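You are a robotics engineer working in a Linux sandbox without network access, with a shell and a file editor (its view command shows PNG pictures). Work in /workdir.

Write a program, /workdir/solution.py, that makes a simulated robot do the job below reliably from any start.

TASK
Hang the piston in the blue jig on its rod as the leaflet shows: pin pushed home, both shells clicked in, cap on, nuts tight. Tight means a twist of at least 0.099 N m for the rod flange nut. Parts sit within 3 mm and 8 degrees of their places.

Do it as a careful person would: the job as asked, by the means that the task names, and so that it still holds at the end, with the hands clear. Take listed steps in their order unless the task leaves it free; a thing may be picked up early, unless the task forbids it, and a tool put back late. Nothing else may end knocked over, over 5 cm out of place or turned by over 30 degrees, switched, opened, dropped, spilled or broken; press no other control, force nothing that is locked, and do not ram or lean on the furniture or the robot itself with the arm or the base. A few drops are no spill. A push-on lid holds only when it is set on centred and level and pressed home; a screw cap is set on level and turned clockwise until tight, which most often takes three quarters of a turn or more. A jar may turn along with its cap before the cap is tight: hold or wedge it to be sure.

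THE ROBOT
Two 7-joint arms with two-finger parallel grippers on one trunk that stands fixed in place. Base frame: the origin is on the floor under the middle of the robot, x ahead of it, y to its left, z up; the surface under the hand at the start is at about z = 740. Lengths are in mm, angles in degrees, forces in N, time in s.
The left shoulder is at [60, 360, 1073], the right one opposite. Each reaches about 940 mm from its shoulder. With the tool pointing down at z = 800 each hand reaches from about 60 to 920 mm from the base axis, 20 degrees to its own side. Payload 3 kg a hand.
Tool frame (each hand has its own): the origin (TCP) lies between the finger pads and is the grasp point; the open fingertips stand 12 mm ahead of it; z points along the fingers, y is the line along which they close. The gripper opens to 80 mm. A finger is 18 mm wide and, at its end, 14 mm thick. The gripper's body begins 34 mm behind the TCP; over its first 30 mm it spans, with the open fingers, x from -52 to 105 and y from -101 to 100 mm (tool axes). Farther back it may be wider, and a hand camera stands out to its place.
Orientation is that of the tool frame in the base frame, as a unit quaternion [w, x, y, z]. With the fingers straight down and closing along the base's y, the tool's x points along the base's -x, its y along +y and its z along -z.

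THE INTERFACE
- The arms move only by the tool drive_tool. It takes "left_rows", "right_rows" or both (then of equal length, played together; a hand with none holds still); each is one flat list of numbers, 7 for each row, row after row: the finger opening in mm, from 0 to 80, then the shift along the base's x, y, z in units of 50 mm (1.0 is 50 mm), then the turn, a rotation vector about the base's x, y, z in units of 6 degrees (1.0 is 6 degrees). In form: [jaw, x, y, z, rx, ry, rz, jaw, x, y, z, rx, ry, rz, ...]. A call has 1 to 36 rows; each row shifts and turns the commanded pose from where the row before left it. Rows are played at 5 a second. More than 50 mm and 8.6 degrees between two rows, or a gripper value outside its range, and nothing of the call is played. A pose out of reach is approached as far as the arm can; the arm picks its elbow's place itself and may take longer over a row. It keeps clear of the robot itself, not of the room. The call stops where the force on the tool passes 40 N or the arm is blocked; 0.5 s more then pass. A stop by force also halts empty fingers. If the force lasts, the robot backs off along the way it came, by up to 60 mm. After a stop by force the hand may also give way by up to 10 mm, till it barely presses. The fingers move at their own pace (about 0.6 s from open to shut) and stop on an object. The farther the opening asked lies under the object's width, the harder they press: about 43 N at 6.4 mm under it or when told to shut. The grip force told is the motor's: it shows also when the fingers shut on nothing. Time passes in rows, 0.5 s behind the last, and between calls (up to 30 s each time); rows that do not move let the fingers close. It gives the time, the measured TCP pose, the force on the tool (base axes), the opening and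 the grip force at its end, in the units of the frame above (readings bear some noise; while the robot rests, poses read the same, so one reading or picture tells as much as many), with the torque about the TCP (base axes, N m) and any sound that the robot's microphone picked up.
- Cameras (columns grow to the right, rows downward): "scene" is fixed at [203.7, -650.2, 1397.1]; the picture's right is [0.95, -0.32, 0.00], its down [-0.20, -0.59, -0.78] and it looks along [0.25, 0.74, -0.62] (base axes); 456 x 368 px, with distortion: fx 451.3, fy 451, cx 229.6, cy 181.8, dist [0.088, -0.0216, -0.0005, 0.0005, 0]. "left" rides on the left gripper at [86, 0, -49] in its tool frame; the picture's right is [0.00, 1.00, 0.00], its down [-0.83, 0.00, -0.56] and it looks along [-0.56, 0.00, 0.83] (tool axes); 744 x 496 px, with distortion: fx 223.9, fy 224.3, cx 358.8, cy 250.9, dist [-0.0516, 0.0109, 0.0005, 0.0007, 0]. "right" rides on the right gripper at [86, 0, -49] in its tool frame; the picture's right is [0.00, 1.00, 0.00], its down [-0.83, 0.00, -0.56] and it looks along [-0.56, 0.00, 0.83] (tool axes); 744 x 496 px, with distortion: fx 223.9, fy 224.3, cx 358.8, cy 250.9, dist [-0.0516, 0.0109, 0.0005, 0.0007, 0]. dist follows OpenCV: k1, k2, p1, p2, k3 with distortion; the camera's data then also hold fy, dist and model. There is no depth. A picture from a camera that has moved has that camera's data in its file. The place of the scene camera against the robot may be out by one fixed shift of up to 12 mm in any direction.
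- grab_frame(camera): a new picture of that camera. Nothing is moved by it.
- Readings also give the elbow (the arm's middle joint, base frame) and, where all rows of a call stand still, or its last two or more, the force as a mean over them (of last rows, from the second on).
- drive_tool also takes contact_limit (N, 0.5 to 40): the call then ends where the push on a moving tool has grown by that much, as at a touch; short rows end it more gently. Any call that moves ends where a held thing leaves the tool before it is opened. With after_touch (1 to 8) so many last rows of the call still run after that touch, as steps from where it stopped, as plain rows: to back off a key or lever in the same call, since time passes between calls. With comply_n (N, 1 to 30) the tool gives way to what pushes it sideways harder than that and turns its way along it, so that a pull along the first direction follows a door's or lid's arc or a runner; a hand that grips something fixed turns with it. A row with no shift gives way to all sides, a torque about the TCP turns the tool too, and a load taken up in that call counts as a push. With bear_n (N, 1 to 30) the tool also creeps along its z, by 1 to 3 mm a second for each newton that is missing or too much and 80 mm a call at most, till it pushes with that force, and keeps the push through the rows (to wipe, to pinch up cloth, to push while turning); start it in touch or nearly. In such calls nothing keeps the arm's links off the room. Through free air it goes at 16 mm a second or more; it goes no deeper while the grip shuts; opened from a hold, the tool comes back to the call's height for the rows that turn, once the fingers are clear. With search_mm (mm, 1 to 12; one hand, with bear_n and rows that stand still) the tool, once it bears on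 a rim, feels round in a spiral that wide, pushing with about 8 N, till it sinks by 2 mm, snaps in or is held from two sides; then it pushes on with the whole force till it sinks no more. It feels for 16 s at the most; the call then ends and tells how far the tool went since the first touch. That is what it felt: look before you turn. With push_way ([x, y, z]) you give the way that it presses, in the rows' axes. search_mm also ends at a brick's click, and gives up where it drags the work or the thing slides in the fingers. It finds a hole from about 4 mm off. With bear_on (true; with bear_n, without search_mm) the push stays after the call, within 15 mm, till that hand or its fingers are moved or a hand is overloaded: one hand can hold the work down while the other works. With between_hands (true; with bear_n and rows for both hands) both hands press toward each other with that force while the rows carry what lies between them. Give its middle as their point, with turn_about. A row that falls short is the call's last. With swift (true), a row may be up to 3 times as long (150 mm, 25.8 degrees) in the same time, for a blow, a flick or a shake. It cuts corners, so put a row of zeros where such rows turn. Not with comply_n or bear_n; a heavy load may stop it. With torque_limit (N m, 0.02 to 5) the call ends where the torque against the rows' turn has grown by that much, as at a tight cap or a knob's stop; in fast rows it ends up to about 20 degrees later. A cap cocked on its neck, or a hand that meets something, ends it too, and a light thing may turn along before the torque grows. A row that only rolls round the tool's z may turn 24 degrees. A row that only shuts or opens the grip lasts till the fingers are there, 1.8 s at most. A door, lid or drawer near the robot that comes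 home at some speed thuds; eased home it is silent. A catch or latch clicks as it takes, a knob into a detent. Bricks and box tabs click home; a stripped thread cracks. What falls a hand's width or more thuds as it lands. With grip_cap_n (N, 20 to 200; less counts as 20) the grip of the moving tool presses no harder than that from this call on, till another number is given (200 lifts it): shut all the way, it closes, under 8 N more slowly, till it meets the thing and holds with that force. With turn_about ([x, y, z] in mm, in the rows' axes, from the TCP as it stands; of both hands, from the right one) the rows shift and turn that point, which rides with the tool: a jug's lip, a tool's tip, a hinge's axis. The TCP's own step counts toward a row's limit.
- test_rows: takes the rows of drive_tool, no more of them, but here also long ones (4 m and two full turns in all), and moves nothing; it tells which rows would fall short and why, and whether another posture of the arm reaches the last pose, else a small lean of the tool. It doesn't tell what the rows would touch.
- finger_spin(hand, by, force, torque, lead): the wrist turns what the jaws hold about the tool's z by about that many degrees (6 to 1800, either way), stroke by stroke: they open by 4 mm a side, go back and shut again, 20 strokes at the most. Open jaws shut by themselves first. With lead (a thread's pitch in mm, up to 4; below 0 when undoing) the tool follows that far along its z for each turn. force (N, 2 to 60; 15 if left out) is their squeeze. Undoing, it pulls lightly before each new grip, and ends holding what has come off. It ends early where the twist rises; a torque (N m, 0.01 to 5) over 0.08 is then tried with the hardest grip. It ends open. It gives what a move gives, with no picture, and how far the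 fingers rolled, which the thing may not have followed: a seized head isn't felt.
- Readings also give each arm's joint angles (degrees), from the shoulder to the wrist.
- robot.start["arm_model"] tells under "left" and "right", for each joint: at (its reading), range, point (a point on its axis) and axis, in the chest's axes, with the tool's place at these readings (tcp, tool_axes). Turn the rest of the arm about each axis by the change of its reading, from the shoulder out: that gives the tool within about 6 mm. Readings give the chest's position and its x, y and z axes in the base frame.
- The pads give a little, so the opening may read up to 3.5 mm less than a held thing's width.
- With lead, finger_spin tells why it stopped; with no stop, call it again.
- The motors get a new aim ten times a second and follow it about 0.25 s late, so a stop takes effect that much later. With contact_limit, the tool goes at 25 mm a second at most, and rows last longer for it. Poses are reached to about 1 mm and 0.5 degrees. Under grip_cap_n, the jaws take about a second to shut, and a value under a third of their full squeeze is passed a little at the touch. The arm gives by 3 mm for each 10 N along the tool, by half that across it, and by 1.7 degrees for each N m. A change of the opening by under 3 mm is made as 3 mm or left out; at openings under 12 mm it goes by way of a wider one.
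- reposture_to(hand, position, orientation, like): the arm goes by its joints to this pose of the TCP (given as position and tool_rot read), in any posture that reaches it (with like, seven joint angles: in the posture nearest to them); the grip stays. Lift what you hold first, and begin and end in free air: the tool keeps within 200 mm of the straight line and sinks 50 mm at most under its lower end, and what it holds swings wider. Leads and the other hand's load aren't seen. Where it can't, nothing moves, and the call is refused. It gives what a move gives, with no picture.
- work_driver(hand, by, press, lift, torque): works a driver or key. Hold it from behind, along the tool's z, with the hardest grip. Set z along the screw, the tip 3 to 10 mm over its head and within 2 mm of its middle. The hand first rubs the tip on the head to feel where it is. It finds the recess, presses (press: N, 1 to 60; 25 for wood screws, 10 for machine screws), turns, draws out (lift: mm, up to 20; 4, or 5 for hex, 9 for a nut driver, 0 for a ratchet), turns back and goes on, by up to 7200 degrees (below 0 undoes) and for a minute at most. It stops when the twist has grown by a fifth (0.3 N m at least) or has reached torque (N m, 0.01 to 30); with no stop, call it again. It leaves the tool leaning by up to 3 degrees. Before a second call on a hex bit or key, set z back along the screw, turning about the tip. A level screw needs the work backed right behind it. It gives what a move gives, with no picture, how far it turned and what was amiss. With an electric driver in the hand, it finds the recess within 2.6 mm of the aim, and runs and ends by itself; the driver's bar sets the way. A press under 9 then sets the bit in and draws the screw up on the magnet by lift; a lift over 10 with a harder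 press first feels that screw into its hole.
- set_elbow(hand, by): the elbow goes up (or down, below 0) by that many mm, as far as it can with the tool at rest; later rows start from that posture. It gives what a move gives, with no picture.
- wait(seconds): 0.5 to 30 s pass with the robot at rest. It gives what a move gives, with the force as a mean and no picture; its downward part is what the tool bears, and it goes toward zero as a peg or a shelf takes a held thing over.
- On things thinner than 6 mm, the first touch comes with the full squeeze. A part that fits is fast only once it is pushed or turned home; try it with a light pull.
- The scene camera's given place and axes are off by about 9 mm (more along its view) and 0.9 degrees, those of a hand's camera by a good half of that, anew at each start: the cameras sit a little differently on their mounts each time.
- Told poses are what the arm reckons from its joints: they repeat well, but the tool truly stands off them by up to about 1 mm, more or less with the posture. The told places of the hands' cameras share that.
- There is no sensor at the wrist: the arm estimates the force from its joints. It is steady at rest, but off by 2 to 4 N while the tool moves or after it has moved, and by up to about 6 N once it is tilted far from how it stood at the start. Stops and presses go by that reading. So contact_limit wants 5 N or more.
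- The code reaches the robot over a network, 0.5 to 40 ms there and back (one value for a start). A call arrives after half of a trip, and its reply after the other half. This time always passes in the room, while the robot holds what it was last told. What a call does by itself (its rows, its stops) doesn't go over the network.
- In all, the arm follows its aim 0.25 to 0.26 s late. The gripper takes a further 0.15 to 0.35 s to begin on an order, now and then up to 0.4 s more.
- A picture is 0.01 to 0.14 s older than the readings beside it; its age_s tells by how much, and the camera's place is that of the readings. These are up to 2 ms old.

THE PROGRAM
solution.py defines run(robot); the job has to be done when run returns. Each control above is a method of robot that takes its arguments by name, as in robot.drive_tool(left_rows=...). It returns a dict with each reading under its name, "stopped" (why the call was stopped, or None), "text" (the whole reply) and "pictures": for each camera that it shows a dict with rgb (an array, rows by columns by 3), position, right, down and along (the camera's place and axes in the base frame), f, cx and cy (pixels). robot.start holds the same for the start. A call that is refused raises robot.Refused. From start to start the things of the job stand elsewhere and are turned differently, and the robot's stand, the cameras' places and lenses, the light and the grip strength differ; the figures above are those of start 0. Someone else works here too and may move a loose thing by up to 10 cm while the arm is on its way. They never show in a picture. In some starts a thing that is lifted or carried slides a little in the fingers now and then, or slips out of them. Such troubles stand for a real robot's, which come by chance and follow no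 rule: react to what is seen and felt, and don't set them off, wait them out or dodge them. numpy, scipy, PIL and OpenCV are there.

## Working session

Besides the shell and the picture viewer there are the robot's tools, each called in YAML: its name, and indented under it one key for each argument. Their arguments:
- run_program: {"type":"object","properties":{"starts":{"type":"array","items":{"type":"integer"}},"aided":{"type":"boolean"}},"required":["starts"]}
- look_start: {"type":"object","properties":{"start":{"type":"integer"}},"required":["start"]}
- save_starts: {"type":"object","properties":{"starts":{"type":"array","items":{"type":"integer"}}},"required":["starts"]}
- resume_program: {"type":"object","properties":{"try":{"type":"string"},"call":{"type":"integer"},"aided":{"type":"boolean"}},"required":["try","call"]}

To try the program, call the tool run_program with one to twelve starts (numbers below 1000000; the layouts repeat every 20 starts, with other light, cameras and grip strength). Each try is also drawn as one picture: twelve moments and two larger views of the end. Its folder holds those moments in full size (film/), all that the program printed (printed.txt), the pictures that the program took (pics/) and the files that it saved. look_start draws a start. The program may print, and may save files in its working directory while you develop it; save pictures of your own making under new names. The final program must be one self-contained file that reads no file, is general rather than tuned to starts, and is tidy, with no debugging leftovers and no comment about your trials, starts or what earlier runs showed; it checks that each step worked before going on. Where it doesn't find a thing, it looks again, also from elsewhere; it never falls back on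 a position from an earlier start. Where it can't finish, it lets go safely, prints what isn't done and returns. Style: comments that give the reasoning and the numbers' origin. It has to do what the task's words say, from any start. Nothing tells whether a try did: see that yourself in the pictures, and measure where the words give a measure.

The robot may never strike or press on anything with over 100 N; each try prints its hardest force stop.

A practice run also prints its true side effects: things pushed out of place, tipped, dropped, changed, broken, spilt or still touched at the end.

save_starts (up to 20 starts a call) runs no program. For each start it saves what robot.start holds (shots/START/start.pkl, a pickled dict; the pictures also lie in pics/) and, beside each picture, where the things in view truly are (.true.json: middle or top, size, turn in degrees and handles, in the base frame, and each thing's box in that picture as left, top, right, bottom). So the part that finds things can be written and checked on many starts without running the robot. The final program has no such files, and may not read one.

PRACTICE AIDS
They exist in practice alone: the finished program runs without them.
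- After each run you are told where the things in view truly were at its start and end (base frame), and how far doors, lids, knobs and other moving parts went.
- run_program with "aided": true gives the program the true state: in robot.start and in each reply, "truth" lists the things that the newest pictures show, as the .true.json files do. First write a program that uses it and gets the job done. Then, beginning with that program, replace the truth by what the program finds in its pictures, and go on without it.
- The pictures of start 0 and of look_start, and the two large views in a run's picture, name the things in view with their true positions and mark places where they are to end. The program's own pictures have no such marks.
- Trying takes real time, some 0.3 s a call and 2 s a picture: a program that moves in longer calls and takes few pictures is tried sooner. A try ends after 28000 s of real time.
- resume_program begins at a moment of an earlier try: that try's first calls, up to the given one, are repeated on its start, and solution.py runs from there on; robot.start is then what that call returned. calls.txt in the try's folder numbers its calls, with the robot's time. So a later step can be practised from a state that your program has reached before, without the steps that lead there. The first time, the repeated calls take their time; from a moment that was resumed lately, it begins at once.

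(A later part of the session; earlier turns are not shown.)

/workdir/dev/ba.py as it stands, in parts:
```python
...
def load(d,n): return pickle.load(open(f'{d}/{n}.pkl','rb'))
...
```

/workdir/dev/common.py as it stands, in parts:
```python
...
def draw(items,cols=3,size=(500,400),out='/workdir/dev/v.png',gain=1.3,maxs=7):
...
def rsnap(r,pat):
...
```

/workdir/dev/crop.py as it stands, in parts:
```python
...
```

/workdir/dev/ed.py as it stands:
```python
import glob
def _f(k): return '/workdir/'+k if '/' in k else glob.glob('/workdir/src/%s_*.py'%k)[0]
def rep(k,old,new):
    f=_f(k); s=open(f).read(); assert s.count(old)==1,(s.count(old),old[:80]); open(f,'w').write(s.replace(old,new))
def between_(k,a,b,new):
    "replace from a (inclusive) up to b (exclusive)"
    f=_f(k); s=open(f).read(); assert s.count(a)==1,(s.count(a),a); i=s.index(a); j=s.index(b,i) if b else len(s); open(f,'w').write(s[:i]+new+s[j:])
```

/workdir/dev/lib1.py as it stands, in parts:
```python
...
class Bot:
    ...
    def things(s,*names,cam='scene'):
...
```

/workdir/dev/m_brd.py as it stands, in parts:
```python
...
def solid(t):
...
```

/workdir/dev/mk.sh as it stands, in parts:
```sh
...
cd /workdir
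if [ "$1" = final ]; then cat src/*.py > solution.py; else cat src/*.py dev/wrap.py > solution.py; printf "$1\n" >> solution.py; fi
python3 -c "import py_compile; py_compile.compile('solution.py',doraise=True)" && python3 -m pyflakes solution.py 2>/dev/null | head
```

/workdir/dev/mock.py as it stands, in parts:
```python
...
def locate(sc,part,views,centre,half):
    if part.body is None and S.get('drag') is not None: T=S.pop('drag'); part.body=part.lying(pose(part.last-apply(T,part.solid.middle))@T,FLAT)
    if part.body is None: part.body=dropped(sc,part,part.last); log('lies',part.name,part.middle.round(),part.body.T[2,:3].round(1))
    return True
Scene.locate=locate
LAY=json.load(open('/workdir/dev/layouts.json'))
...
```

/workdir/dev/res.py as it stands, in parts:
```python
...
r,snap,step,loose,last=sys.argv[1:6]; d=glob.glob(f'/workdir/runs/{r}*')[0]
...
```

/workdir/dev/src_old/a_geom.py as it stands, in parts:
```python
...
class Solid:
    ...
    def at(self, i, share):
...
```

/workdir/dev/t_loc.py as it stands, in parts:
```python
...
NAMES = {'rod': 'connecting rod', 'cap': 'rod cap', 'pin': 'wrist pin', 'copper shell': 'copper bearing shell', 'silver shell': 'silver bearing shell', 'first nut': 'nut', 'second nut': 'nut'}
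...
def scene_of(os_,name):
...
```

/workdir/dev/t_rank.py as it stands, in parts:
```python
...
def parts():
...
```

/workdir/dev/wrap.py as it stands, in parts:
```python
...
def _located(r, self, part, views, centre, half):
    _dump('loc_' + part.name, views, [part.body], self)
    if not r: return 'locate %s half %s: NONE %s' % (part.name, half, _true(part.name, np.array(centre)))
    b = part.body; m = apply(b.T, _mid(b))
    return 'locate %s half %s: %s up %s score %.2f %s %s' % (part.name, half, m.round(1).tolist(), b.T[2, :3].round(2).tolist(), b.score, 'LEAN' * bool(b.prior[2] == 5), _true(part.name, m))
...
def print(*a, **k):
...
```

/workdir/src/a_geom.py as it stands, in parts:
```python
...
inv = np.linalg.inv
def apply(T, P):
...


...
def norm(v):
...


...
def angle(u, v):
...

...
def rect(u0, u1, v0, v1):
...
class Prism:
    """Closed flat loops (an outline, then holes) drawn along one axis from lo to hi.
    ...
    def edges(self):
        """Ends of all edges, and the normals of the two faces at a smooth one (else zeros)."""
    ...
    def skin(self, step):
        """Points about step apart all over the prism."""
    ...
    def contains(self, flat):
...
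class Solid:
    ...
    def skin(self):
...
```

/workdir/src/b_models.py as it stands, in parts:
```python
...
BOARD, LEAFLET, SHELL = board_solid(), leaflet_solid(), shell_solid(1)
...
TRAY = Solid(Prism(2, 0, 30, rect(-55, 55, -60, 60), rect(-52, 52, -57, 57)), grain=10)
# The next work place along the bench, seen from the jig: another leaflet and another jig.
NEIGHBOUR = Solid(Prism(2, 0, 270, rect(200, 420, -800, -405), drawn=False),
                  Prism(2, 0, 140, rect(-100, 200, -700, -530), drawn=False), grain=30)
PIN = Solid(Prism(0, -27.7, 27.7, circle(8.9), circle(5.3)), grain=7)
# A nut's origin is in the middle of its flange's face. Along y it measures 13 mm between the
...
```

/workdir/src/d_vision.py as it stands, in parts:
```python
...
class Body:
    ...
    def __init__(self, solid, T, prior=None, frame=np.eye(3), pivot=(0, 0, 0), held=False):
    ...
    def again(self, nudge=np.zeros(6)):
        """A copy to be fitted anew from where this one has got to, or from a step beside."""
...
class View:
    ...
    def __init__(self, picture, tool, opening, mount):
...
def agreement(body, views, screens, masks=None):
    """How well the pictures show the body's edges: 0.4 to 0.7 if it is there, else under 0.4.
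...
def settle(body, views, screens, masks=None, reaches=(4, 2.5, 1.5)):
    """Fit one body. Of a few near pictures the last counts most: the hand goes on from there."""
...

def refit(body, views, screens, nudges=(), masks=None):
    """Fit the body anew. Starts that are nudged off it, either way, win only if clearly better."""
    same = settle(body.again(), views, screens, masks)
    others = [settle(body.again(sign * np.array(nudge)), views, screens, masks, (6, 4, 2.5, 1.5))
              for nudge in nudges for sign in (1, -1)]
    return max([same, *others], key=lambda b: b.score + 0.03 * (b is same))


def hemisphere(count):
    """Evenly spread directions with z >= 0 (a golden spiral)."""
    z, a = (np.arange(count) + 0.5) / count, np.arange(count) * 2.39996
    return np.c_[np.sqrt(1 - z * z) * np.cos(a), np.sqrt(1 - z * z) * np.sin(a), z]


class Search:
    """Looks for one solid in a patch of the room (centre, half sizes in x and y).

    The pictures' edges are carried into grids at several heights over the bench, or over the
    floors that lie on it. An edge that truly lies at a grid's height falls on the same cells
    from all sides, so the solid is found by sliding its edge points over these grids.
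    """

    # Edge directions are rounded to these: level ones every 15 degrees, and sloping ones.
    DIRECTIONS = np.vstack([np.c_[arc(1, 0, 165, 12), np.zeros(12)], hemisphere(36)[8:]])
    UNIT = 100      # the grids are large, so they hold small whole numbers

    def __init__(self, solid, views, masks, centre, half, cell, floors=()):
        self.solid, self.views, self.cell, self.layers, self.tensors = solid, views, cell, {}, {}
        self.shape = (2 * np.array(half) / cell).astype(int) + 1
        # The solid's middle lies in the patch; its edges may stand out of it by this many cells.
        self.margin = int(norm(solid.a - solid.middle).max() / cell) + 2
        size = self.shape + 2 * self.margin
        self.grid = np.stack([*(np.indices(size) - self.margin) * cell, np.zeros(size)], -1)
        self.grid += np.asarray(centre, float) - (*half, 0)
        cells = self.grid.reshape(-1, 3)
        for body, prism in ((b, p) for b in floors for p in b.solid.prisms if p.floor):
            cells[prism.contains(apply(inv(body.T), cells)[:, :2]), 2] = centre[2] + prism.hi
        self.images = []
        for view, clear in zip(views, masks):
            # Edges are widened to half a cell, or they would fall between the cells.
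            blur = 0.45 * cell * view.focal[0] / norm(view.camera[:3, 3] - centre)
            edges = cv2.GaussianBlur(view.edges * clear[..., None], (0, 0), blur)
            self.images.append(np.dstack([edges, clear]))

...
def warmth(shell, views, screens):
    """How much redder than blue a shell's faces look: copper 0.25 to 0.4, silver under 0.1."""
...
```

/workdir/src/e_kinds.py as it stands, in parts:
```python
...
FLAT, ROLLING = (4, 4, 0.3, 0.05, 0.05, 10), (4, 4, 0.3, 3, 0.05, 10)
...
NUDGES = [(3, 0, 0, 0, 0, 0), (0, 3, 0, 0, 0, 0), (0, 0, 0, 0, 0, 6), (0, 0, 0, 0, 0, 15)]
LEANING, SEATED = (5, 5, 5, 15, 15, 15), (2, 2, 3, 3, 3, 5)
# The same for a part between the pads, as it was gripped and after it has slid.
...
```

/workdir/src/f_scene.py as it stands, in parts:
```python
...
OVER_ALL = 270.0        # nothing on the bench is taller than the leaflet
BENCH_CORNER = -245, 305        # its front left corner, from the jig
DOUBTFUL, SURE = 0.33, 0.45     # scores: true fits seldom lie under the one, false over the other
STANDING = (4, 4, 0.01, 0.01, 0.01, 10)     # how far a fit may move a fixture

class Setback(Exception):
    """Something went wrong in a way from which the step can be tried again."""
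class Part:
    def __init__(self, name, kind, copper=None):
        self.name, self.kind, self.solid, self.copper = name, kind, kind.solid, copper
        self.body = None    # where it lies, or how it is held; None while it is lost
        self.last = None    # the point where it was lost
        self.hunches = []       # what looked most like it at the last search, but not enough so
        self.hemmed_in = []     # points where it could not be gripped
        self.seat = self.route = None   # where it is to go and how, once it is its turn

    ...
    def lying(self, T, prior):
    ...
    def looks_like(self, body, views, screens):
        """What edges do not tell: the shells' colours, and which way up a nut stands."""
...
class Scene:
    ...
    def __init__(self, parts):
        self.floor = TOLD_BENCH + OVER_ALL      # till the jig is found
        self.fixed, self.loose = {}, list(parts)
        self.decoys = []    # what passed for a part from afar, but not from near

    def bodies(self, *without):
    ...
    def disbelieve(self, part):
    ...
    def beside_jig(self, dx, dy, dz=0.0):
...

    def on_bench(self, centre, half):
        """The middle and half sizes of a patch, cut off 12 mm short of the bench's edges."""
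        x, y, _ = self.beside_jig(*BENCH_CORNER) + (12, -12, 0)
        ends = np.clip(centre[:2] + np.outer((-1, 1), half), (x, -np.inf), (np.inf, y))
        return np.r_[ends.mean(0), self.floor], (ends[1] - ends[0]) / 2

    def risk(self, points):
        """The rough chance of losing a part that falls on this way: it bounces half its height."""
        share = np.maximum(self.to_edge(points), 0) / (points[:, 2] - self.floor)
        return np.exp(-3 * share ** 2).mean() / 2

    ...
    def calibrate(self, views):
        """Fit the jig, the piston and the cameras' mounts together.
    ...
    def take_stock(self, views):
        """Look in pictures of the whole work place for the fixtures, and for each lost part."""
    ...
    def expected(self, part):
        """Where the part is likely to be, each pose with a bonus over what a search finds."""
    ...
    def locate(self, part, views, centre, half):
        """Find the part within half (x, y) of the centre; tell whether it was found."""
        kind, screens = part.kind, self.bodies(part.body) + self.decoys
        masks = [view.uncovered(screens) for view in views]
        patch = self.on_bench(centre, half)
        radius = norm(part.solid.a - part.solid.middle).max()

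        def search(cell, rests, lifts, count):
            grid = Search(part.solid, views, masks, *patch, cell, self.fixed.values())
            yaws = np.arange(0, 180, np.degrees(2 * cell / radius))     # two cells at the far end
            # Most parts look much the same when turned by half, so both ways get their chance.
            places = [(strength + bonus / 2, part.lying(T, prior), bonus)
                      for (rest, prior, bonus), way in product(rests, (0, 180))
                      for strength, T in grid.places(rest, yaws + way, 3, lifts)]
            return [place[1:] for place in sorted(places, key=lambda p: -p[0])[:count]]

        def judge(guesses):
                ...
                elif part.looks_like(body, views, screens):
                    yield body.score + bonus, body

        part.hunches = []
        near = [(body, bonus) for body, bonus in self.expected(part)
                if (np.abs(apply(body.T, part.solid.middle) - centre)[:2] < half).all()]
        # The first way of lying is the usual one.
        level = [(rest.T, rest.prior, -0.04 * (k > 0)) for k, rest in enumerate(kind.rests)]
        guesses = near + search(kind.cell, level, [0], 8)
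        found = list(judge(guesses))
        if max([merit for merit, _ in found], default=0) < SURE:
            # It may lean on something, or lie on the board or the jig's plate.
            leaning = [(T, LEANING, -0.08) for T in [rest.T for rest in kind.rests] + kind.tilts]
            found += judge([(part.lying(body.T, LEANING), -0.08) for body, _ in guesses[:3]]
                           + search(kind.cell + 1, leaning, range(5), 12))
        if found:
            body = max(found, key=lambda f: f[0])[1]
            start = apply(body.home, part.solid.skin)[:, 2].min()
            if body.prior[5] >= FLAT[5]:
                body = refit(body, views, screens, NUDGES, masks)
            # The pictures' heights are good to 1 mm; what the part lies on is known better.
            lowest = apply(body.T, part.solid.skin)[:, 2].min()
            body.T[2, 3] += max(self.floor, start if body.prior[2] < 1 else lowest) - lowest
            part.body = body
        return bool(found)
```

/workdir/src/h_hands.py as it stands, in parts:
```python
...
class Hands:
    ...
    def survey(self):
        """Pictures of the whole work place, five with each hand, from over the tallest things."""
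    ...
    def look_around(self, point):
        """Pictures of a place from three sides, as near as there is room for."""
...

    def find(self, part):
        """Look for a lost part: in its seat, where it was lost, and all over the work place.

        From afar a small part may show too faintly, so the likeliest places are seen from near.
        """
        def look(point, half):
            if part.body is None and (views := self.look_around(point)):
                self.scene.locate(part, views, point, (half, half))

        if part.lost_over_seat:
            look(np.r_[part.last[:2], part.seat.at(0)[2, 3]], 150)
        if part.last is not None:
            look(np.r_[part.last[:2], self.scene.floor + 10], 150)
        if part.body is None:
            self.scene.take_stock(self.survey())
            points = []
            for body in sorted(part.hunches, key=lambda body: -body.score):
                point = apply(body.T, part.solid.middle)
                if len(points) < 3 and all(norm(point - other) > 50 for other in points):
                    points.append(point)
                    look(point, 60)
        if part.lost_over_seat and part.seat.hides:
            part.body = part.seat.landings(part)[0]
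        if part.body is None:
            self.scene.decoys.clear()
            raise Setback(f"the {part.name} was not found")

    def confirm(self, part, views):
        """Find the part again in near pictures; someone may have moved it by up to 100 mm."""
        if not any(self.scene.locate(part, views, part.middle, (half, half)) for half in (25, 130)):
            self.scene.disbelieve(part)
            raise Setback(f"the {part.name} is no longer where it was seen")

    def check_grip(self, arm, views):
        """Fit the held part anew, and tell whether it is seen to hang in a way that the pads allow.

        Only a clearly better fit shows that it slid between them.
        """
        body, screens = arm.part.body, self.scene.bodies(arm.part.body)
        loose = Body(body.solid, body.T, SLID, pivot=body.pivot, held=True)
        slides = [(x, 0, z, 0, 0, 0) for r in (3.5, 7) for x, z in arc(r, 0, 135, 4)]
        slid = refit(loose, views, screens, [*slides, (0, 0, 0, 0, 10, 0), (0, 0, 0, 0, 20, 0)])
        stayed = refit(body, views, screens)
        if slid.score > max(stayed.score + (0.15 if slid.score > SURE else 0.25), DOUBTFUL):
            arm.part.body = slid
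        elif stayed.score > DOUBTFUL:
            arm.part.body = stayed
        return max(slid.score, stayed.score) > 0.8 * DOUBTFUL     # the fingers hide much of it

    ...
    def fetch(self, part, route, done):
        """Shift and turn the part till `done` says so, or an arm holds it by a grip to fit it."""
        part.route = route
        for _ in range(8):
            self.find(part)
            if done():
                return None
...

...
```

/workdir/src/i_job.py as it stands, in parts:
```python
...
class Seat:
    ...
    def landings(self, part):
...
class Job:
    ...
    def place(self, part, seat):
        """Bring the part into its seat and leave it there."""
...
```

```bash
cd /workdir && for s in 64 67; do grep -n -B5 -A3 "passed its limit" runs/039_start$s/log.txt | sed 's/J \[[^]]*\]//' | cut -c1-230; echo; done; grep -n -B7 "missed" runs/039_start57/log.txt | sed 's/J \[[^]]*\]//' | cut -c1-170
```

```text
396-  view 54
397-  locate cap half (25, 25): [579.8, 29.5, 778.5] up [0.0, 1.0, 0.0] score 0.45  TRUE-est [0.2, 0.5, 0.5] tilt 90 yaw 40.0 
398- PICK cap right grip 17 open 36 cost 13.5 [582.8, 26.0, 811.5] tilt 42 yaw -50
399-  #313 t473 r drive [602.1, 2.5, 845.1] w 36.0 F [-1.4, -1.5, -1.5]     
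400-  #314 t476 r drive{'contact_limit': 8.0} [582.7, 25.8, 811.7] w 36.0 F [-2.2, -1.0, -0.7]     
401:  #315 t477 r drive [582.9, 25.6, 812.1] w 22.0 F [-1.5, -1.6, -0.7]   stopped in row 1 (right hand): the force on the tool passed its limit at 40 N (the readings are from after the stop); the commanded pose is now the measure
402-  #316 t478 r drive [582.9, 25.6, 812.1] w 22.0 F [-1.6, -1.4, -0.7]     
403-  #317 t480 r drive [582.4, 26.1, 857.0] w 22.0 F [-1.0, -0.8, -2.2]     
404- CHOSE to fit the cap: right #1 cost 2.1 [749.9, -31.7, 913.7] tilt 48 yaw 91 

466-  view 62
467-  locate cap half (25, 25): [527.2, 207.6, 754.0] up [-0.0, 0.0, -1.0] score 0.55  TRUE-est [-0.2, -0.6, -0.0] tilt 0 yaw -101.0 (cpu 4s)
468- PICK cap left grip 0 open 36 cost 19.9 [556.7, 201.9, 761.0] tilt 0 yaw 169
469-  #367 t542 l drive [556.4, 201.9, 805.7] w 36.0 F [0.7, 0.4, -1.7]     
470-  #368 t544 l drive{'contact_limit': 8.0} [556.8, 202.3, 761.4] w 36.0 F [0.3, 0.8, -0.1]     
471:  #369 t545 l drive [557.0, 202.5, 761.9] w 22.0 F [0.7, 1.0, -1.3]   stopped in row 1 (left hand): the force on the tool passed its limit at 40 N (the readings are from after the stop); the commanded pose is now the measured 
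472-  #370 t546 l drive [556.8, 202.5, 761.9] w 22.0 F [0.7, 0.6, -1.2]   stopped in row 1 (left hand): the held thing left the tool; the commanded pose is now the measured one  
473-  #371 t547 l drive [556.9, 202.2, 806.8] w 22.0 F [-0.2, 1.6, -1.4]     
474- PUT DOWN cap

412-  view 52
413-  locate cap half (25, 25): [744.8, 191.1, 754.0] up [0.0, -0.0, -1.0] score 0.55  TRUE-est [0.2, -1.1, -0.0] tilt 0 yaw 156.0 (cpu 3s)
414- PICK cap left grip 0 open 74 cost 31.3 [748.7, 229.8, 761.0] tilt 0 yaw -144
415-  #329 t503 l drive [748.5, 229.7, 806.7] w 73.7 F [-0.2, 1.0, -0.4]     
416-  #330 t506 l drive{'contact_limit': 8.0} [748.3, 230.1, 761.4] w 73.7 F [-0.6, 1.0, 0.1]     
417-  #331 t507 l drive [748.3, 229.8, 761.7] w 0.0 F [-0.1, 1.1, 0.3]     
418-  #332 t509 l drive [748.4, 229.9, 761.8] w 74.2 F [0.1, 1.1, 0.3]     
419:PRINT Setback: the fingers missed the cap
```

```bash
cd /workdir && sed -n '257,278p' runs/039_start66/log.txt | grep -o "view [0-9]*" | tr '\n' ' '; sed -n '280,300p' runs/039_start66/log.txt | grep -o "view [0-9]*" | tr '\n' ' '; S=380 python3 dev/crop.py 039_start66 "silver" 60 9 10 11 12 40 41 42 43
```

```text
view 37 view 38 view 39 view 40 view 41 view 42 view 43 view 44 view 45 view 46 
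```

View /workdir/dev/v.png

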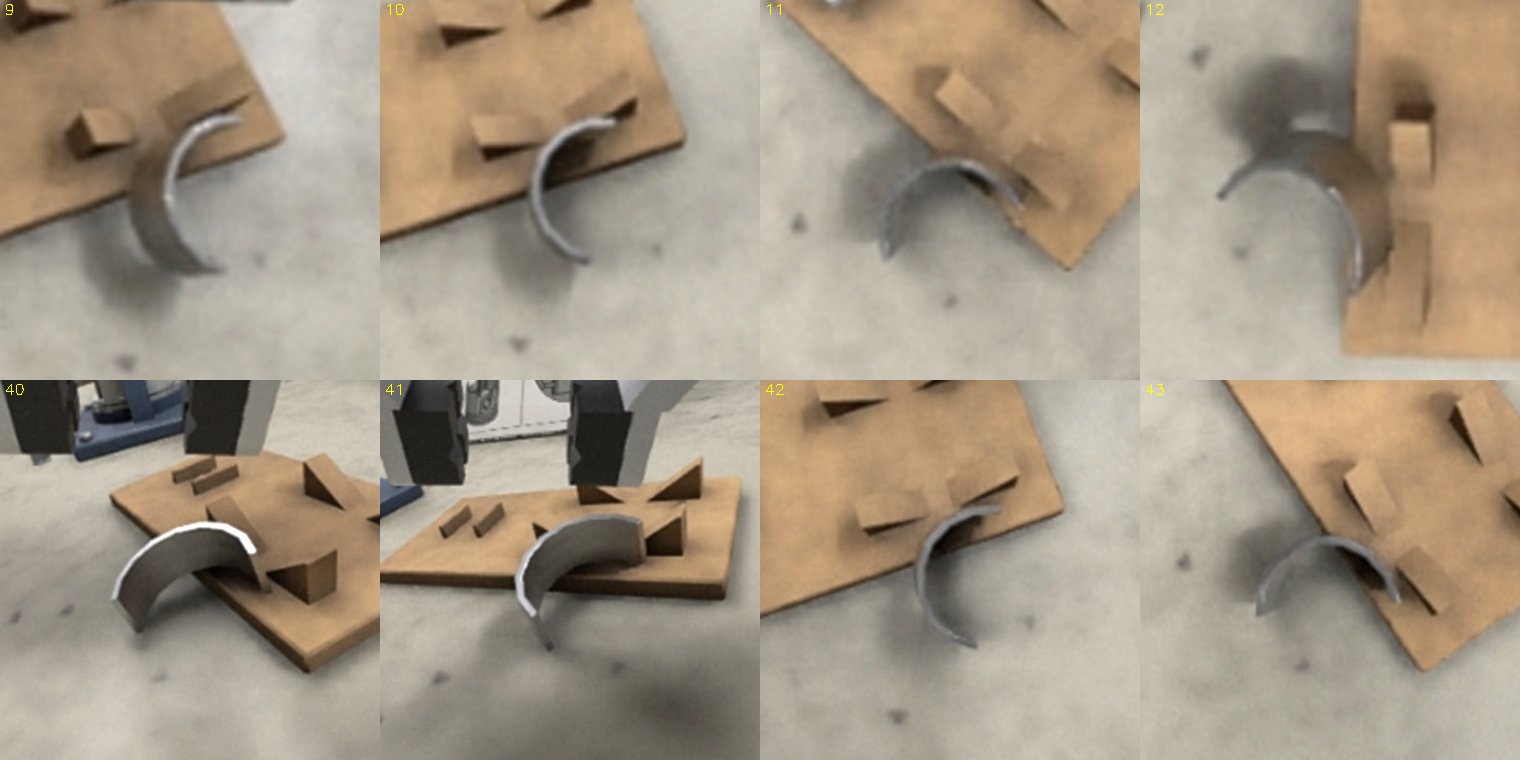

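```bash
cd /workdir && cat > dev/t_w.py <<'EOF'
__name__='x'; exec(open('/workdir/dev/t_loc.py').read())
_ll=Part.looks_like
def ll(self,body,views,screens):
    r=_ll(self,body,views,screens); print('   ',apply(body.T,self.solid.middle).round(),body.T[2,:3].round(2),'sc %.2f warm %.2f'%(body.score,warmth(body,views,screens)),r); return r
Part.looks_like=ll
for tag,c,h in eval(sys.argv[2]):
    vs,bs,os_=rsnap(sys.argv[1],tag); sc,part=scene_of(os_,'silver shell')
    if len(vs)==10:
        M={}
        for v in vs: v.mount=M.setdefault(v.side,v.mount)
        sc.calibrate(vs)
    ok=sc.locate(part,vs,np.array(c,float),(h,h)); print(tag,ok,part.middle if ok else '')
EOF
python3 dev/t_w.py 039_start66 "[('041_loc',(600,-158,750),25),('044_loc',(600,-158,750),150),('013_loc_sil',(600,-158,750),100)]" | cut -c1-120
```

```text
041_loc False 
    [ 597. -159.  749.] [-1.  0. -0.] sc 0.43 warm 0.04 True
    [ 599. -174.  749.] [-1. -0. -0.] sc 0.35 warm 0.02 True
    [ 597. -159.  751.] [-0.99  0.06 -0.08] sc 0.46 warm 0.04 True
    [ 600. -160.  755.] [ 0.99 -0.05 -0.11] sc 0.44 warm 0.04 True
    [ 597. -159.  754.] [ 0.98 -0.1  -0.17] sc 0.43 warm 0.06 True
    [ 597. -159.  758.] [-1.    0.01 -0.1 ] sc 0.43 warm 0.03 True
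    [ 593. -170.  749.] [-1.    0.01 -0.02] sc 0.37 warm 0.03 True
    [ 597. -161.  753.] [-0.99 -0.04  0.16] sc 0.42 warm 0.04 True
044_loc True [ 597.21 -158.99  749.  ]
    [ 594. -156.  753.] [-0.98  0.17 -0.06] sc 0.40 warm 0.06 True
    [ 598. -156.  753.] [-0.99  0.13 -0.11] sc 0.45 warm 0.08 True
    [ 592. -156.  753.] [ 0.98 -0.17 -0.03] sc 0.38 warm 0.05 True
013_loc_sil True [ 597.51 -155.48  753.61]
```

```bash
cd /workdir && cat > dev/t_w2.py <<'EOF'
__name__='x'; exec(open('/workdir/dev/t_loc.py').read())
_ws=weakest_side; ALL=[]
def weakest_side(body,views,screens):
    w=_ws(body,views,screens); ALL.append(body); print('   ',apply(body.home,SHELL.middle).round(),body.home[2,:3].round(2),'->',apply(body.T,SHELL.middle).round(),body.T[2,:3].round(2),'sc %.2f nomask %.2f weak %.2f'%(body.score,agreement(body,views,screens),w)); return w
vs,bs,os_=rsnap(sys.argv[1],sys.argv[2]); sc,part=scene_of(os_,'silver shell')
ok=sc.locate(part,vs,np.array((600,-158,750.)),(25,25))
best=sorted(ALL,key=lambda b:-b.score)[:3]
bd=sc.fixed['board']
draw([(v,[b],'%d %.2f'%(v.n,b.score),os_) for v in vs[-2:] for b in best],cols=3,size=(460,380),gain=1.1)
EOF
python3 dev/t_w2.py 039_start66 041_loc | cut -c1-150 | tail -16
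```

```text
    [ 604. -174.  749.] [-1.  0.  0.] -> [ 604. -174.  749.] [-1.  0.  0.] sc -0.09 nomask -0.07 weak -0.21
    [ 598. -156.  749.] [-1. -0.  0.] -> [ 598. -157.  751.] [-0.99  0.02 -0.1 ] sc 0.29 nomask 0.35 weak 0.14
    [ 623. -156.  757.] [-1. -0.  0.] -> [ 623. -156.  757.] [-1.   -0.02  0.02] sc 0.16 nomask 0.18 weak -0.05
    [ 593. -171.  749.] [-1. -0. -0.] -> [ 593. -170.  748.] [-1.   -0.01 -0.09] sc 0.15 nomask 0.20 weak 0.07
    [ 598. -163.  757.] [ 0.89 -0.24 -0.38] -> [ 598. -161.  756.] [ 0.94 -0.19 -0.29] sc 0.37 nomask 0.49 weak 0.24
    [ 598. -163.  759.] [-0.77  0.24 -0.59] -> [ 597. -162.  757.] [-0.85  0.26 -0.47] sc 0.30 nomask 0.39 weak 0.25
    [ 598. -156.  749.] [1.   0.   0.01] -> [ 598. -156.  750.] [ 0.99 -0.04 -0.09] sc 0.21 nomask 0.26 weak 0.09
    [ 598. -160.  761.] [-0.29  0.26 -0.92] -> [ 597. -161.  760.] [-0.41  0.28 -0.86] sc 0.29 nomask 0.37 weak 0.28
    [ 598. -160.  758.] [ 0.56 -0.2  -0.81] -> [ 599. -159.  759.] [ 0.55 -0.16 -0.82] sc 0.25 nomask 0.35 weak 0.16
    [ 598. -156.  749.] [-1.  0.  0.] -> [ 598. -156.  750.] [-0.99  0.05 -0.1 ] sc 0.22 nomask 0.25 weak 0.09
    [ 595. -163.  758.] [ 0.92 -0.38 -0.12] -> [ 596. -162.  757.] [ 0.95 -0.29 -0.15] sc 0.28 nomask 0.45 weak 0.29
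    [ 600. -158.  755.] [-0.72 -0.04 -0.69] -> [ 600. -158.  755.] [-0.73 -0.04 -0.68] sc 0.24 nomask 0.34 weak 0.18
    [ 600. -163.  761.] [ 0.42  0.   -0.91] -> [ 599. -162.  760.] [ 0.44 -0.05 -0.9 ] sc 0.23 nomask 0.39 weak 0.21
    [ 605. -168.  760.] [ 0.87  0.08 -0.48] -> [ 604. -169.  760.] [ 0.91  0.06 -0.4 ] sc 0.13 nomask 0.24 weak 0.02
    [ 598. -158.  755.] [ 0.87  0.08 -0.48] -> [ 598. -158.  754.] [ 0.91 -0.04 -0.4 ] sc 0.30 nomask 0.41 weak 0.27
    [ 595. -163.  759.] [-0.56 -0.24 -0.79] -> [ 595. -163.  759.] [-0.58 -0.2  -0.79] sc 0.24 nomask 0.34 weak 0.14
```

View /workdir/dev/v.png

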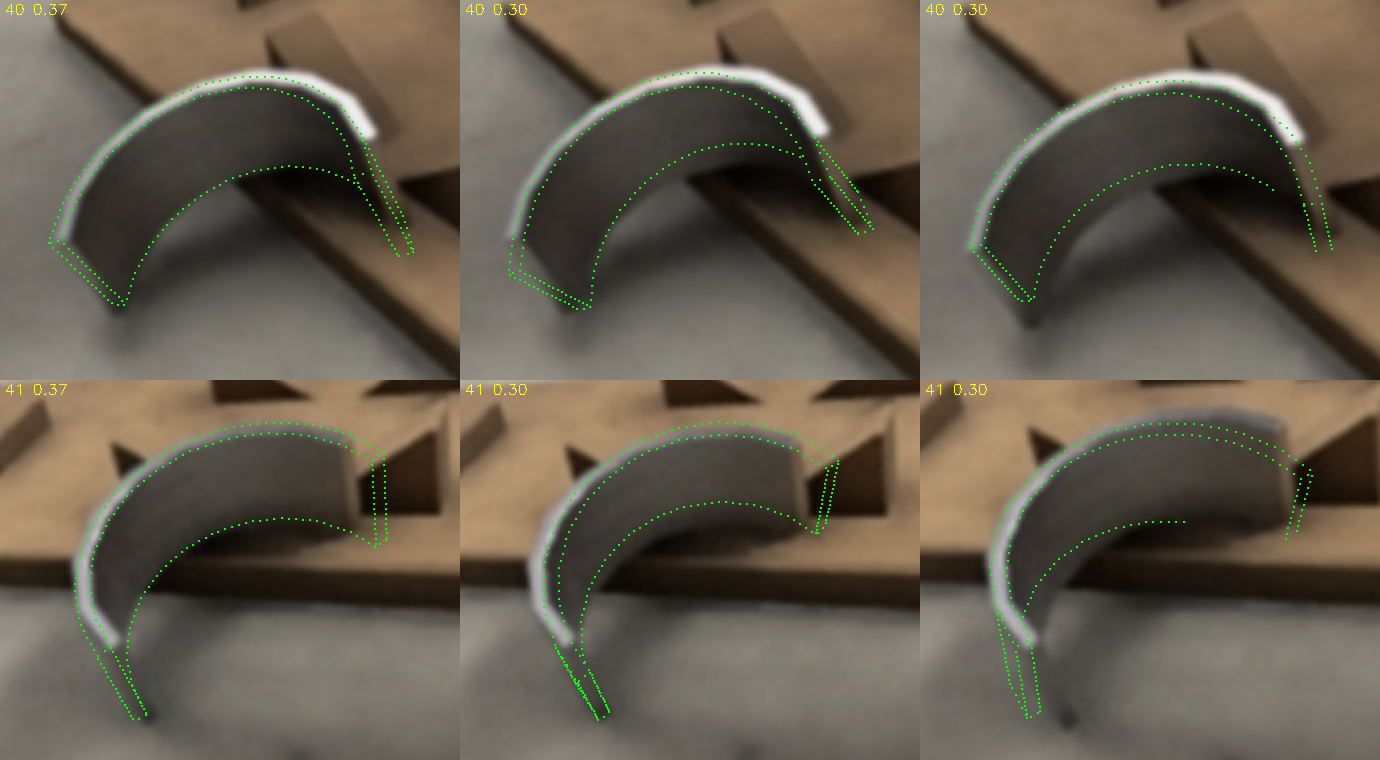

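```bash
cd /workdir && cat > dev/t_lean.py <<'EOF'
# t_lean.py part: locate on the stored snapshots in which the part truly leans
__name__='x'; exec(open('/workdir/dev/t_loc.py').read())
if os.path.exists('/workdir/dev/lean.pkl'): L=pickle.load(open('/workdir/dev/lean.pkl','rb'))
else:
  L=[]
  for f in sorted(glob.glob('/workdir/runs/0[2-9]*/s*_loc_*.pkl')):
    d=pickle.load(open(f,'rb')); r=f.split('/')[-2]; tag=f.split('/')[-1][1:-4]; name=tag[8:].replace('_',' ')
    if 'nut' in name: continue
    tr=[t for n in d['views'] for t in pickle.load(open(f'/workdir/runs/{r}/v{n:03d}.pkl','rb'))['truth'] if t['name'].endswith(NAMES[name])]
    if not tr: continue
    t=tr[-1]
    if min(abs(t['tilt']-a) for a in (0,11,90,180))>3 and t['centre'][2]<790:
        cam=pickle.load(open(f"/workdir/runs/{r}/v{d['views'][-1]:03d}.pkl",'rb'))['tool'][:3,3]
        if len(d['views'])>3 or norm(cam-t['centre'])<200: L.append((r,tag,name,t['centre'],t['tilt'],len(d['views'])))
  seen={}; M=[]
  for x in L:
    k=(x[0],x[2],x[4],x[5]>3); seen[k]=seen.get(k,0)+1
    if seen[k]<=(1 if x[5]>3 else 2+3*(x[0]=='039_start66')): M.append(x)
  L=M; pickle.dump(L,open('/workdir/dev/lean.pkl','wb')); print(len(L)); sys.exit()
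for r,tag,name,c,tilt,n in L[int(sys.argv[1])::2]:
    vs,bs,os_=rsnap(r,tag); sc,part=scene_of(os_,name); c=np.array(c,float)
    if n==10 and tag<'02' and 'piston' in sc.fixed:
        M={}
        for v in vs: v.mount=M.setdefault(v.side,v.mount)
        sc.calibrate(vs)
    t0=time.process_time(); ok=sc.locate(part,vs,c+(3,-3,0),(25,25) if n<4 else (60,60)); mid=(part.solid.skin.min(0)+part.solid.skin.max(0))/2
    print(r[:3]+':'+r[9:],tag[:3],name[:3],n,'t%d'%tilt,('e%.1f dt%.0f %.2f'%(norm(c-apply(part.body.T,mid)),abs(angle(part.body.T[:3,2 if name!='pin' else 0],(0,0,1))-tilt),part.body.score)) if ok else 'NONE','%.0fs'%(time.process_time()-t0),flush=True)
EOF
cat > dev/two.sh <<'EOF'
#!/bin/bash
cd /workdir; export OMP_NUM_THREADS=1
timeout 560 python3 dev/$1 0 "${@:2}" > /tmp/a0.txt 2>&1 & timeout 560 python3 dev/$1 1 "${@:2}" > /tmp/a1.txt 2>&1; wait; sort /tmp/a0.txt /tmp/a1.txt
EOF
chmod +x dev/two.sh; python3 dev/t_lean.py 0; dev/two.sh t_lean.py > /tmp/lean_old.txt; wc -l /tmp/lean_old.txt; paste - - < /tmp/lean_old.txt | cut -c1-110
```

```text
25
25 /tmp/lean_old.txt
025:14 061 sil 3 t22 NONE 5s	025:14 071 sil 10 t22 NONE 11s
027:26 013 sil 10 t101 e0.9 dt0 0.42 10s	027:28 064 sil 3 t7 NONE 6s
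027:28 072 sil 2 t7 NONE 4s	028:26 013 sil 10 t101 e1.1 dt0 0.41 10s
028:26 038 sil 2 t23 e12.4 dt157 0.45 5s	028:26 041 sil 3 t23 e1.8 dt1 0.54 7s
031:31 086 sil 2 t15 NONE 5s	031:31 089 sil 3 t15 NONE 6s
031:32 013 cop 10 t124 e0.3 dt1 0.65 14s	031:32 039 cop 10 t123 e0.3 dt1 0.63 14s
031:32 041 cop 2 t123 e8.3 dt33 0.49 2s	033:26 013 sil 10 t101 e1.0 dt1 0.40 10s
036:46 013 sil 10 t101 e2.0 dt2 0.44 12s	036:46 035 sil 2 t100 e6.5 dt10 0.55 1s
038:52 013 cop 10 t124 e0.9 dt1 0.65 11s	038:52 034 cop 2 t124 e7.5 dt34 0.56 1s
039:66 013 sil 10 t101 e1.4 dt3 0.45 10s	039:66 039 sil 3 t100 NONE 4s
039:66 041 sil 2 t100 NONE 4s	039:66 044 sil 3 t100 e6.1 dt10 0.43 5s
039:66 046 sil 2 t100 e7.1 dt32 0.49 4s	039:66 048 sil 2 t100 e5.7 dt0 0.54 4s
039:66 070 sil 10 t100 e1.4 dt2 0.45 9s	
```

```bash
cd /workdir && grep -n "^class Room" -A48 src/c_kin.py
```

```text
138:class Room:
139-    """What is in the way at one moment: a cloud of points, and all that is under a floor."""
140-
141-    def __init__(self, floor, bodies):
142-        self.floor = floor
143-        self.points = np.vstack([apply(b.T, b.solid.skin) for b in bodies] + [[0, 0, -1000]])
144-        self.tree = cKDTree(self.points)
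145-
146-    def for_hand(self, tools, shut, opened, swept=0.0):
147-        """The hand's distance from the points at each pose, and over `swept` mm back along z."""
148-        lo, hi = hand_boxes(len(tools), shut, opened)
149-        lo[..., 2] -= swept
150-        clear = np.full(len(tools), FAR)
151-        for i, tool in enumerate(tools):
152-            centre = apply(tool, (0, 0, -70 - swept / 2))
153-            near = self.tree.query_ball_point(centre, 125 + FAR + swept / 2)
154-            if near:
155-                P = (self.points[near] - tool[:3, 3]) @ tool[:3, :3]
156-                P[:, 1] = np.abs(P[:, 1])
157-                out = np.maximum(np.maximum(lo[i, :, None] - P, P - hi[i, :, None]), 0)
158-                clear[i] = min(FAR, (np.sqrt((out * out).sum(2).min(1)) - SPARE).min())
159-        return clear
160-
161-    def for_balls(self, centres, radii=0.0):
162-        """Clearance of each set of balls (or points) from the points and the floor."""
163-        distance = self.tree.query(centres, distance_upper_bound=FAR + np.max(radii))[0]
164-        return np.minimum((np.minimum(distance, centres[..., 2] - self.floor) - radii).min(-1), FAR)
```

```bash
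cd /workdir && python3 - <<'EOF'
exec(open('/workdir/dev/ed.py').read())
between_('d','def refit(','def hemisphere','''def refit(body, views, screens, nudges=(), masks=None, rounds=1):
    """Fit the body anew. Starts that are nudged off it, either way, win only if clearly better."""
    best = settle(body.again(), views, screens, masks)
    for _ in range(rounds):
        others = [settle(body.again(sign * np.array(nudge)), views, screens, masks, (6, 4, 2.5, 1.5))
                  for nudge in nudges for sign in (1, -1)]
        body = max([best, *others], key=lambda b: b.score + 0.03 * (b is best))
        if body is best:
            break
        best = body
    return best


''')
rep('e','''LEANING, SEATED =''','''TUMBLES = np.diag([3, 3, 3, 14, 14, 14])
LEANING, SEATED =''')
rep('f','''        def search(cell, rests, lifts, count):
            grid = Search(part.solid, views, masks, *patch, cell, self.fixed.values())''','''        def search(cell, rests, lifts, count, floors=()):
            grid = Search(part.solid, views, masks, *patch, cell, floors)''')
between_('f','''        guesses = near + search(kind.cell''','''        if found:''','''        guesses = near + search(kind.cell, level, [0], 8, self.fixed.values())
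        found = list(judge(guesses))
        if max([merit for merit, _ in found], default=0) < SURE:
            # It may lean on something, or lie on the board or the jig's plate.
            leaning = [(T, LEANING, -0.08) for T in [rest.T for rest in kind.rests] + kind.tilts]
            found += judge([(part.lying(body.T, LEANING), -0.08) for body, _ in guesses[:3]]
                           + search(kind.cell + 1, leaning, range(6), 12))
        if max([merit for merit, _ in found], default=0) < PLAIN:
            # Even a fair fit may be caught on wrong edges, if the part leans on what it touches.
            room = self.room(part.body)
            best = sorted([body for _, body in found] + part.hunches, key=lambda b: -b.score)[:2]
            found += judge([
                (refit(part.lying(body.T, LEANING), views, screens, TUMBLES, masks, 4), -0.08)
                for body in best if body.score > max(best[0].score - 0.08, 0.25)
                and room.tree.query(apply(body.T, part.solid.skin))[0].min() < 6])
''')
rep('f','''STANDING = (4''','''PLAIN = 0.62            # and fits that are askew stay under this
STANDING = (4''')
EOF
dev/two.sh t_lean.py > /tmp/lean_new.txt;  paste - - < /tmp/lean_new.txt | cut -c1-110
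```

```text
025:14 061 sil 3 t22 NONE 7s	025:14 071 sil 10 t22 NONE 16s
027:26 013 sil 10 t101 e0.9 dt0 0.42 19s	027:28 064 sil 3 t7 NONE 4s
027:28 072 sil 2 t7 NONE 6s	028:26 013 sil 10 t101 e1.1 dt0 0.41 15s
028:26 038 sil 2 t23 e1.1 dt3 0.54 5s	028:26 041 sil 3 t23 e1.8 dt1 0.55 10s
031:31 086 sil 2 t15 NONE 4s	031:31 089 sil 3 t15 NONE 4s
031:32 013 cop 10 t124 e0.3 dt1 0.65 18s	031:32 039 cop 10 t123 e0.3 dt1 0.64 14s
031:32 041 cop 2 t123 e8.3 dt33 0.49 3s	033:26 013 sil 10 t101 e1.0 dt1 0.40 17s
036:46 013 sil 10 t101 e2.0 dt2 0.44 15s	036:46 035 sil 2 t100 e6.5 dt10 0.55 3s
038:52 013 cop 10 t124 e0.9 dt1 0.66 14s	038:52 034 cop 2 t124 e7.5 dt34 0.56 2s
039:66 013 sil 10 t101 e1.4 dt3 0.45 15s	039:66 039 sil 3 t100 e0.3 dt1 0.48 9s
039:66 041 sil 2 t100 e0.6 dt1 0.50 9s	039:66 044 sil 3 t100 e6.1 dt10 0.43 9s
039:66 046 sil 2 t100 e1.6 dt2 0.54 8s	039:66 048 sil 2 t100 e3.3 dt1 0.55 7s
039:66 070 sil 10 t100 e1.4 dt2 0.45 17s	
```

```bash
cd /workdir && python3 - <<'EOF'
exec(open('/workdir/dev/ed.py').read())
rep('d','''    def __init__(self, solid, views, masks, centre, half, cell, floors=()):''','''    def __init__(self, solid, views, masks, centre, half, cell, ground=None):''')
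between_('d','''        cells = self.grid.reshape(-1, 3)''','''        self.images = []''','''        if ground:
            self.grid[..., 2] = ground(self.grid.reshape(-1, 3)).reshape(size)
''')
rep('d','''or over the
    floors that lie on it. An edge that truly lies at a grid's height falls on the same cells
    from all sides, so the solid is found by sliding its edge points over these grids.''','''or over the
    `ground` with what lies flat on it. An edge that truly lies at a grid's height falls on the
    same cells from all sides, so the solid is found by sliding its edge points over these grids.''')
rep('f','''    def risk(self, points):''','''    def ground(self, points):
        """The height of the bench under these points, or of the board or the jig's plate."""
        heights = np.full(len(points), self.floor)
        for body, prism in ((b, p) for b in self.fixed.values() for p in b.solid.prisms if p.floor):
            heights[prism.contains(apply(inv(body.T), points)[:, :2])] = self.floor + prism.hi
        return heights

    def risk(self, points):''')
between_('f','''        def search(cell, rests''','''        if found:''','''        def search(cell, rests, lifts, count, ground=None):
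            grid = Search(part.solid, views, masks, *patch, cell, ground)
            yaws = np.arange(0, 180, np.degrees(2 * cell / radius))     # two cells at the far end
            # Most parts look much the same when turned by half, so both ways get their chance.
            places = [(strength + bonus / 2, part.lying(T, prior), bonus)
                      for (rest, prior, bonus), way in product(rests, (0, 180))
                      for strength, T in grid.places(rest, yaws + way, 3, lifts)]
            return [place[1:] for place in sorted(places, key=lambda p: -p[0])[:count]]

        def judge(guesses):
            for body, bonus in guesses:
                # Searched guesses could borrow the edges of other things.
                settle(body, views, screens, masks if bonus < 0.04 else None)
                if bonus < 0.1 and weakest_side(body, views, screens) < 0.15 * body.score:
                    continue
                skin = apply(body.T, part.solid.skin)
                sunk = (skin[:, 2] < self.ground(skin) - 4).mean() > 0.04
                if body.score + bonus / 2 <= DOUBTFUL:
                    part.hunches.append(body)
                elif part.looks_like(body, views, screens):
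                    found.append((body.score + bonus - 0.15 * sunk, body))
            found.sort(key=lambda f: -f[0])

        def touches(body):
            return room.tree.query(apply(body.T, part.solid.skin))[0].min() < 6

        found, part.hunches, room = [], [], self.room(part.body)
        near = [(body, bonus) for body, bonus in self.expected(part)
                if (np.abs(apply(body.T, part.solid.middle) - centre)[:2] < half).all()]
        # The first way of lying is the usual one.
        level = [(rest.T, rest.prior, -0.04 * (k > 0)) for k, rest in enumerate(kind.rests)]
        guesses = near + search(kind.cell, level, [0], 8, self.ground)
        judge(guesses)
        if not found or found[0][0] < (PLAIN if touches(found[0][1]) else SURE):
            # It may lean on something. Such fits often catch on wrong edges, and are shaken free.
            leaning = [(T, LEANING, -0.08) for T in [rest.T for rest in kind.rests] + kind.tilts]
            guesses = ([(part.lying(body.T, LEANING), -0.08) for body, _ in guesses[:3]]
                       + search(kind.cell + 1, leaning, range(6), 12))
            judge(guesses)
            best = sorted((body for body, _ in guesses), key=lambda body: -body.score)[:3]
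            judge([(refit(body, views, screens, TUMBLES, masks, 4), -0.08) for body in best
                   if 0.25 < body.score < PLAIN and touches(body)])
''')
rep('f','''            body = max(found, key=lambda f: f[0])[1]
''','''            body = found[0][1]
''')
EOF
dev/two.sh t_lean.py > /tmp/lean_new.txt;  grep -v "025:14\|027:28\|031:31" /tmp/lean_new.txt | paste - - | cut -c1-110
```

```text
027:26 013 sil 10 t101 e0.9 dt0 0.42 19s	028:26 013 sil 10 t101 e1.1 dt0 0.41 21s
028:26 038 sil 2 t23 e1.1 dt3 0.54 6s	028:26 041 sil 3 t23 e1.8 dt1 0.55 11s
031:32 013 cop 10 t124 e0.3 dt1 0.65 10s	031:32 039 cop 10 t123 e0.3 dt1 0.64 10s
031:32 041 cop 2 t123 e1.3 dt0 0.72 6s	033:26 013 sil 10 t101 e1.0 dt1 0.40 17s
036:46 013 sil 10 t101 e2.0 dt2 0.44 18s	036:46 035 sil 2 t100 e2.0 dt3 0.58 7s
038:52 013 cop 10 t124 e0.9 dt1 0.65 10s	038:52 034 cop 2 t124 e0.4 dt1 0.76 5s
039:66 013 sil 10 t101 e1.4 dt3 0.45 18s	039:66 039 sil 3 t100 e0.3 dt1 0.48 9s
039:66 041 sil 2 t100 e0.6 dt1 0.50 12s	039:66 044 sil 3 t100 e1.5 dt3 0.44 8s
039:66 046 sil 2 t100 e1.6 dt2 0.54 7s	039:66 048 sil 2 t100 e3.3 dt1 0.55 7s
039:66 070 sil 10 t100 e1.4 dt2 0.45 17s	
```

```bash
cd /workdir && python3 - <<'EOF'
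exec(open('/workdir/dev/ed.py').read())
between_('h','''    def find(self, part):''','''    def check_grip(''','''    def find(self, part):
        """Look for a lost part: in its seat, where it was lost, and all over the work place.

        From afar a small part shows faintly and other things may pass for it. So the likeliest
        places are seen from near, till one find is sure; else the best of them is taken.
        """
        scene, finds = self.scene, {0.0: None}

        def look(point, half, guess=None):
            if max(finds) < SURE and (views := self.look_around(point)):
                part.body = guess
                if merit := scene.locate(part, views, point, (half, half)):
                    finds[merit] = part.body
                part.body = None

        if part.lost_over_seat:
            look(np.r_[part.last[:2], part.seat.at(0)[2, 3]], 150)
        if part.last is not None:
            look(np.r_[part.last[:2], scene.floor + 10], 150)
        if max(finds) < SURE:
            scene.take_stock(self.survey())
            part.body, points = None, []
            for body in part.hunches:
                point = apply(body.T, part.solid.middle)
                if len(points) < 3 and all(norm(point - other) > 50 for other in points):
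                    points.append(point)
                    look(point, 60, body)
        part.body = finds[max(finds)]
        if part.lost_over_seat and part.seat.hides:
            part.body = part.seat.landings(part)[0]
        if part.body is None:
            scene.decoys.clear()
            raise Setback(f"the {part.name} was not found")

    def confirm(self, part, views):
        """Find the part again in near pictures; someone may have moved it by up to 100 mm."""
        body, locate = part.body, partial(self.scene.locate, part, views, part.middle)
        if not locate((25, 25)) and locate((130, 130)) < SURE:
            part.body = body
            self.scene.disbelieve(part)
            raise Setback(f"the {part.name} is no longer where it was seen")

''')
rep('h','''            self.find(part)
''','''            if part.body is None:
                self.find(part)
''')
rep('f','''        self.hunches = []       # what looked most like it at the last search, but not enough so
''','''        self.hunches = []       # what looked most like it at the last search, the best first
''')
rep('f','''        self.decoys = []    # what passed for a part from afar, but not from near
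''','''        self.decoys = deque(maxlen=3)   # what lately passed for a part from afar, but not from near
''')
rep('f','''self.bodies(part.body) + self.decoys''','''[*self.bodies(part.body), *self.decoys]''')
rep('f','''        """Find the part within half (x, y) of the centre; tell whether it was found."""''','''        """Find the part within half (x, y) of the centre. Returns the find's merit, or 0."""''')
rep('f','''                    part.hunches.append(body)
''','''                    faint.append(body)
''')
rep('f','''        found, part.hunches, room = [], [], self.room(part.body)''','''        found, faint, room = [], [], self.room(part.body)''')
between_('f','''        if found:
            body = found[0][1]''',None,'''        part.hunches = [body for _, body in found] + sorted(faint, key=lambda body: -body.score)
        if not found:
            return 0.0
        merit, body = found[0]
        start = apply(body.home, part.solid.skin)[:, 2].min()
        if body.prior[5] >= FLAT[5]:
            body = refit(body, views, screens, NUDGES, masks)
        # The pictures' heights are good to 1 mm; what the part lies on is known better.
        lowest = apply(body.T, part.solid.skin)[:, 2].min()
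        body.T[2, 3] += max(self.floor, start if body.prior[2] < 1 else lowest) - lowest
        part.body = body
        return merit
''')
between_('f','''    def on_bench(''','''    def ground(''','''    def own_share(self, centre, half):
        """The middle and half sizes of a patch, cut to this work place and off the bench's edges."""
        x, y, _ = self.beside_jig(*BENCH_CORNER) + (12, -12, 0)
        ends = np.clip(centre[:2] + np.outer((-1, 1), half), (x, y - PLACE_WIDTH), (np.inf, y))
        return np.r_[ends.mean(0), self.floor], (ends[1] - ends[0]) / 2

''')
rep('f','self.on_bench(centre, half)','self.own_share(centre, half)')
rep('f','''BENCH_CORNER = -245, 305        # its front left corner, from the jig
''','''BENCH_CORNER = -245, 305        # its front left corner, from the jig
PLACE_WIDTH = 760.0     # from its left edge to the things of the next work place
''')
rep('b','''# The next work place along the bench, seen from the jig: another leaflet and another jig.
''','''# The next work place along the bench, seen from the jig: a leaflet, a jig and flat parts.
''')
rep('b','''rect(-100, 200, -700, -530), drawn=False), grain=30)''','''rect(-100, 200, -700, -530), drawn=False),
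                  Prism(2, 0, 8, rect(-210, -90, -700, -490), drawn=False), grain=30)''')
rep('dev/wrap.py',"if not r: return 'locate %s half %s: NONE","if not r: return 'locate %s half %s: NONE")
EOF
sed -n 1,32p src/a_geom.py; grep -n "decoys\|hunches" dev/mock.py dev/wrap.py dev/res.py
```

```text
"""Hang the piston that stands in the blue jig on its connecting rod.

The leaflet's order: rod into the piston, pin in from the robot's side, copper shell into the
rod, silver shell into the cap, cap onto the studs, two flange nuts.

Everything is found with the hand cameras, by matching the edges of small solid models. A part
that does not lie in a way from which it can be fitted, as at the start or after a slip, is
turned over on the bench till it does. Lengths are in mm, angles in degrees, forces in N.
"""

from collections import namedtuple
from copy import copy
from functools import cached_property, partial
from itertools import islice, product

import cv2
import numpy as np
from scipy import ndimage
from scipy.spatial import cKDTree
from scipy.spatial.transform import Rotation

# ---------------------------------------------------------------------------------------------
# Poses, as 4 x 4 matrices
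# ---------------------------------------------------------------------------------------------


def turn(vector):
    return Rotation.from_rotvec(np.radians(np.asarray(vector, float))).as_matrix()


def turn_of(T):
    return np.degrees(Rotation.from_matrix(T[..., :3, :3]).as_rotvec())
```

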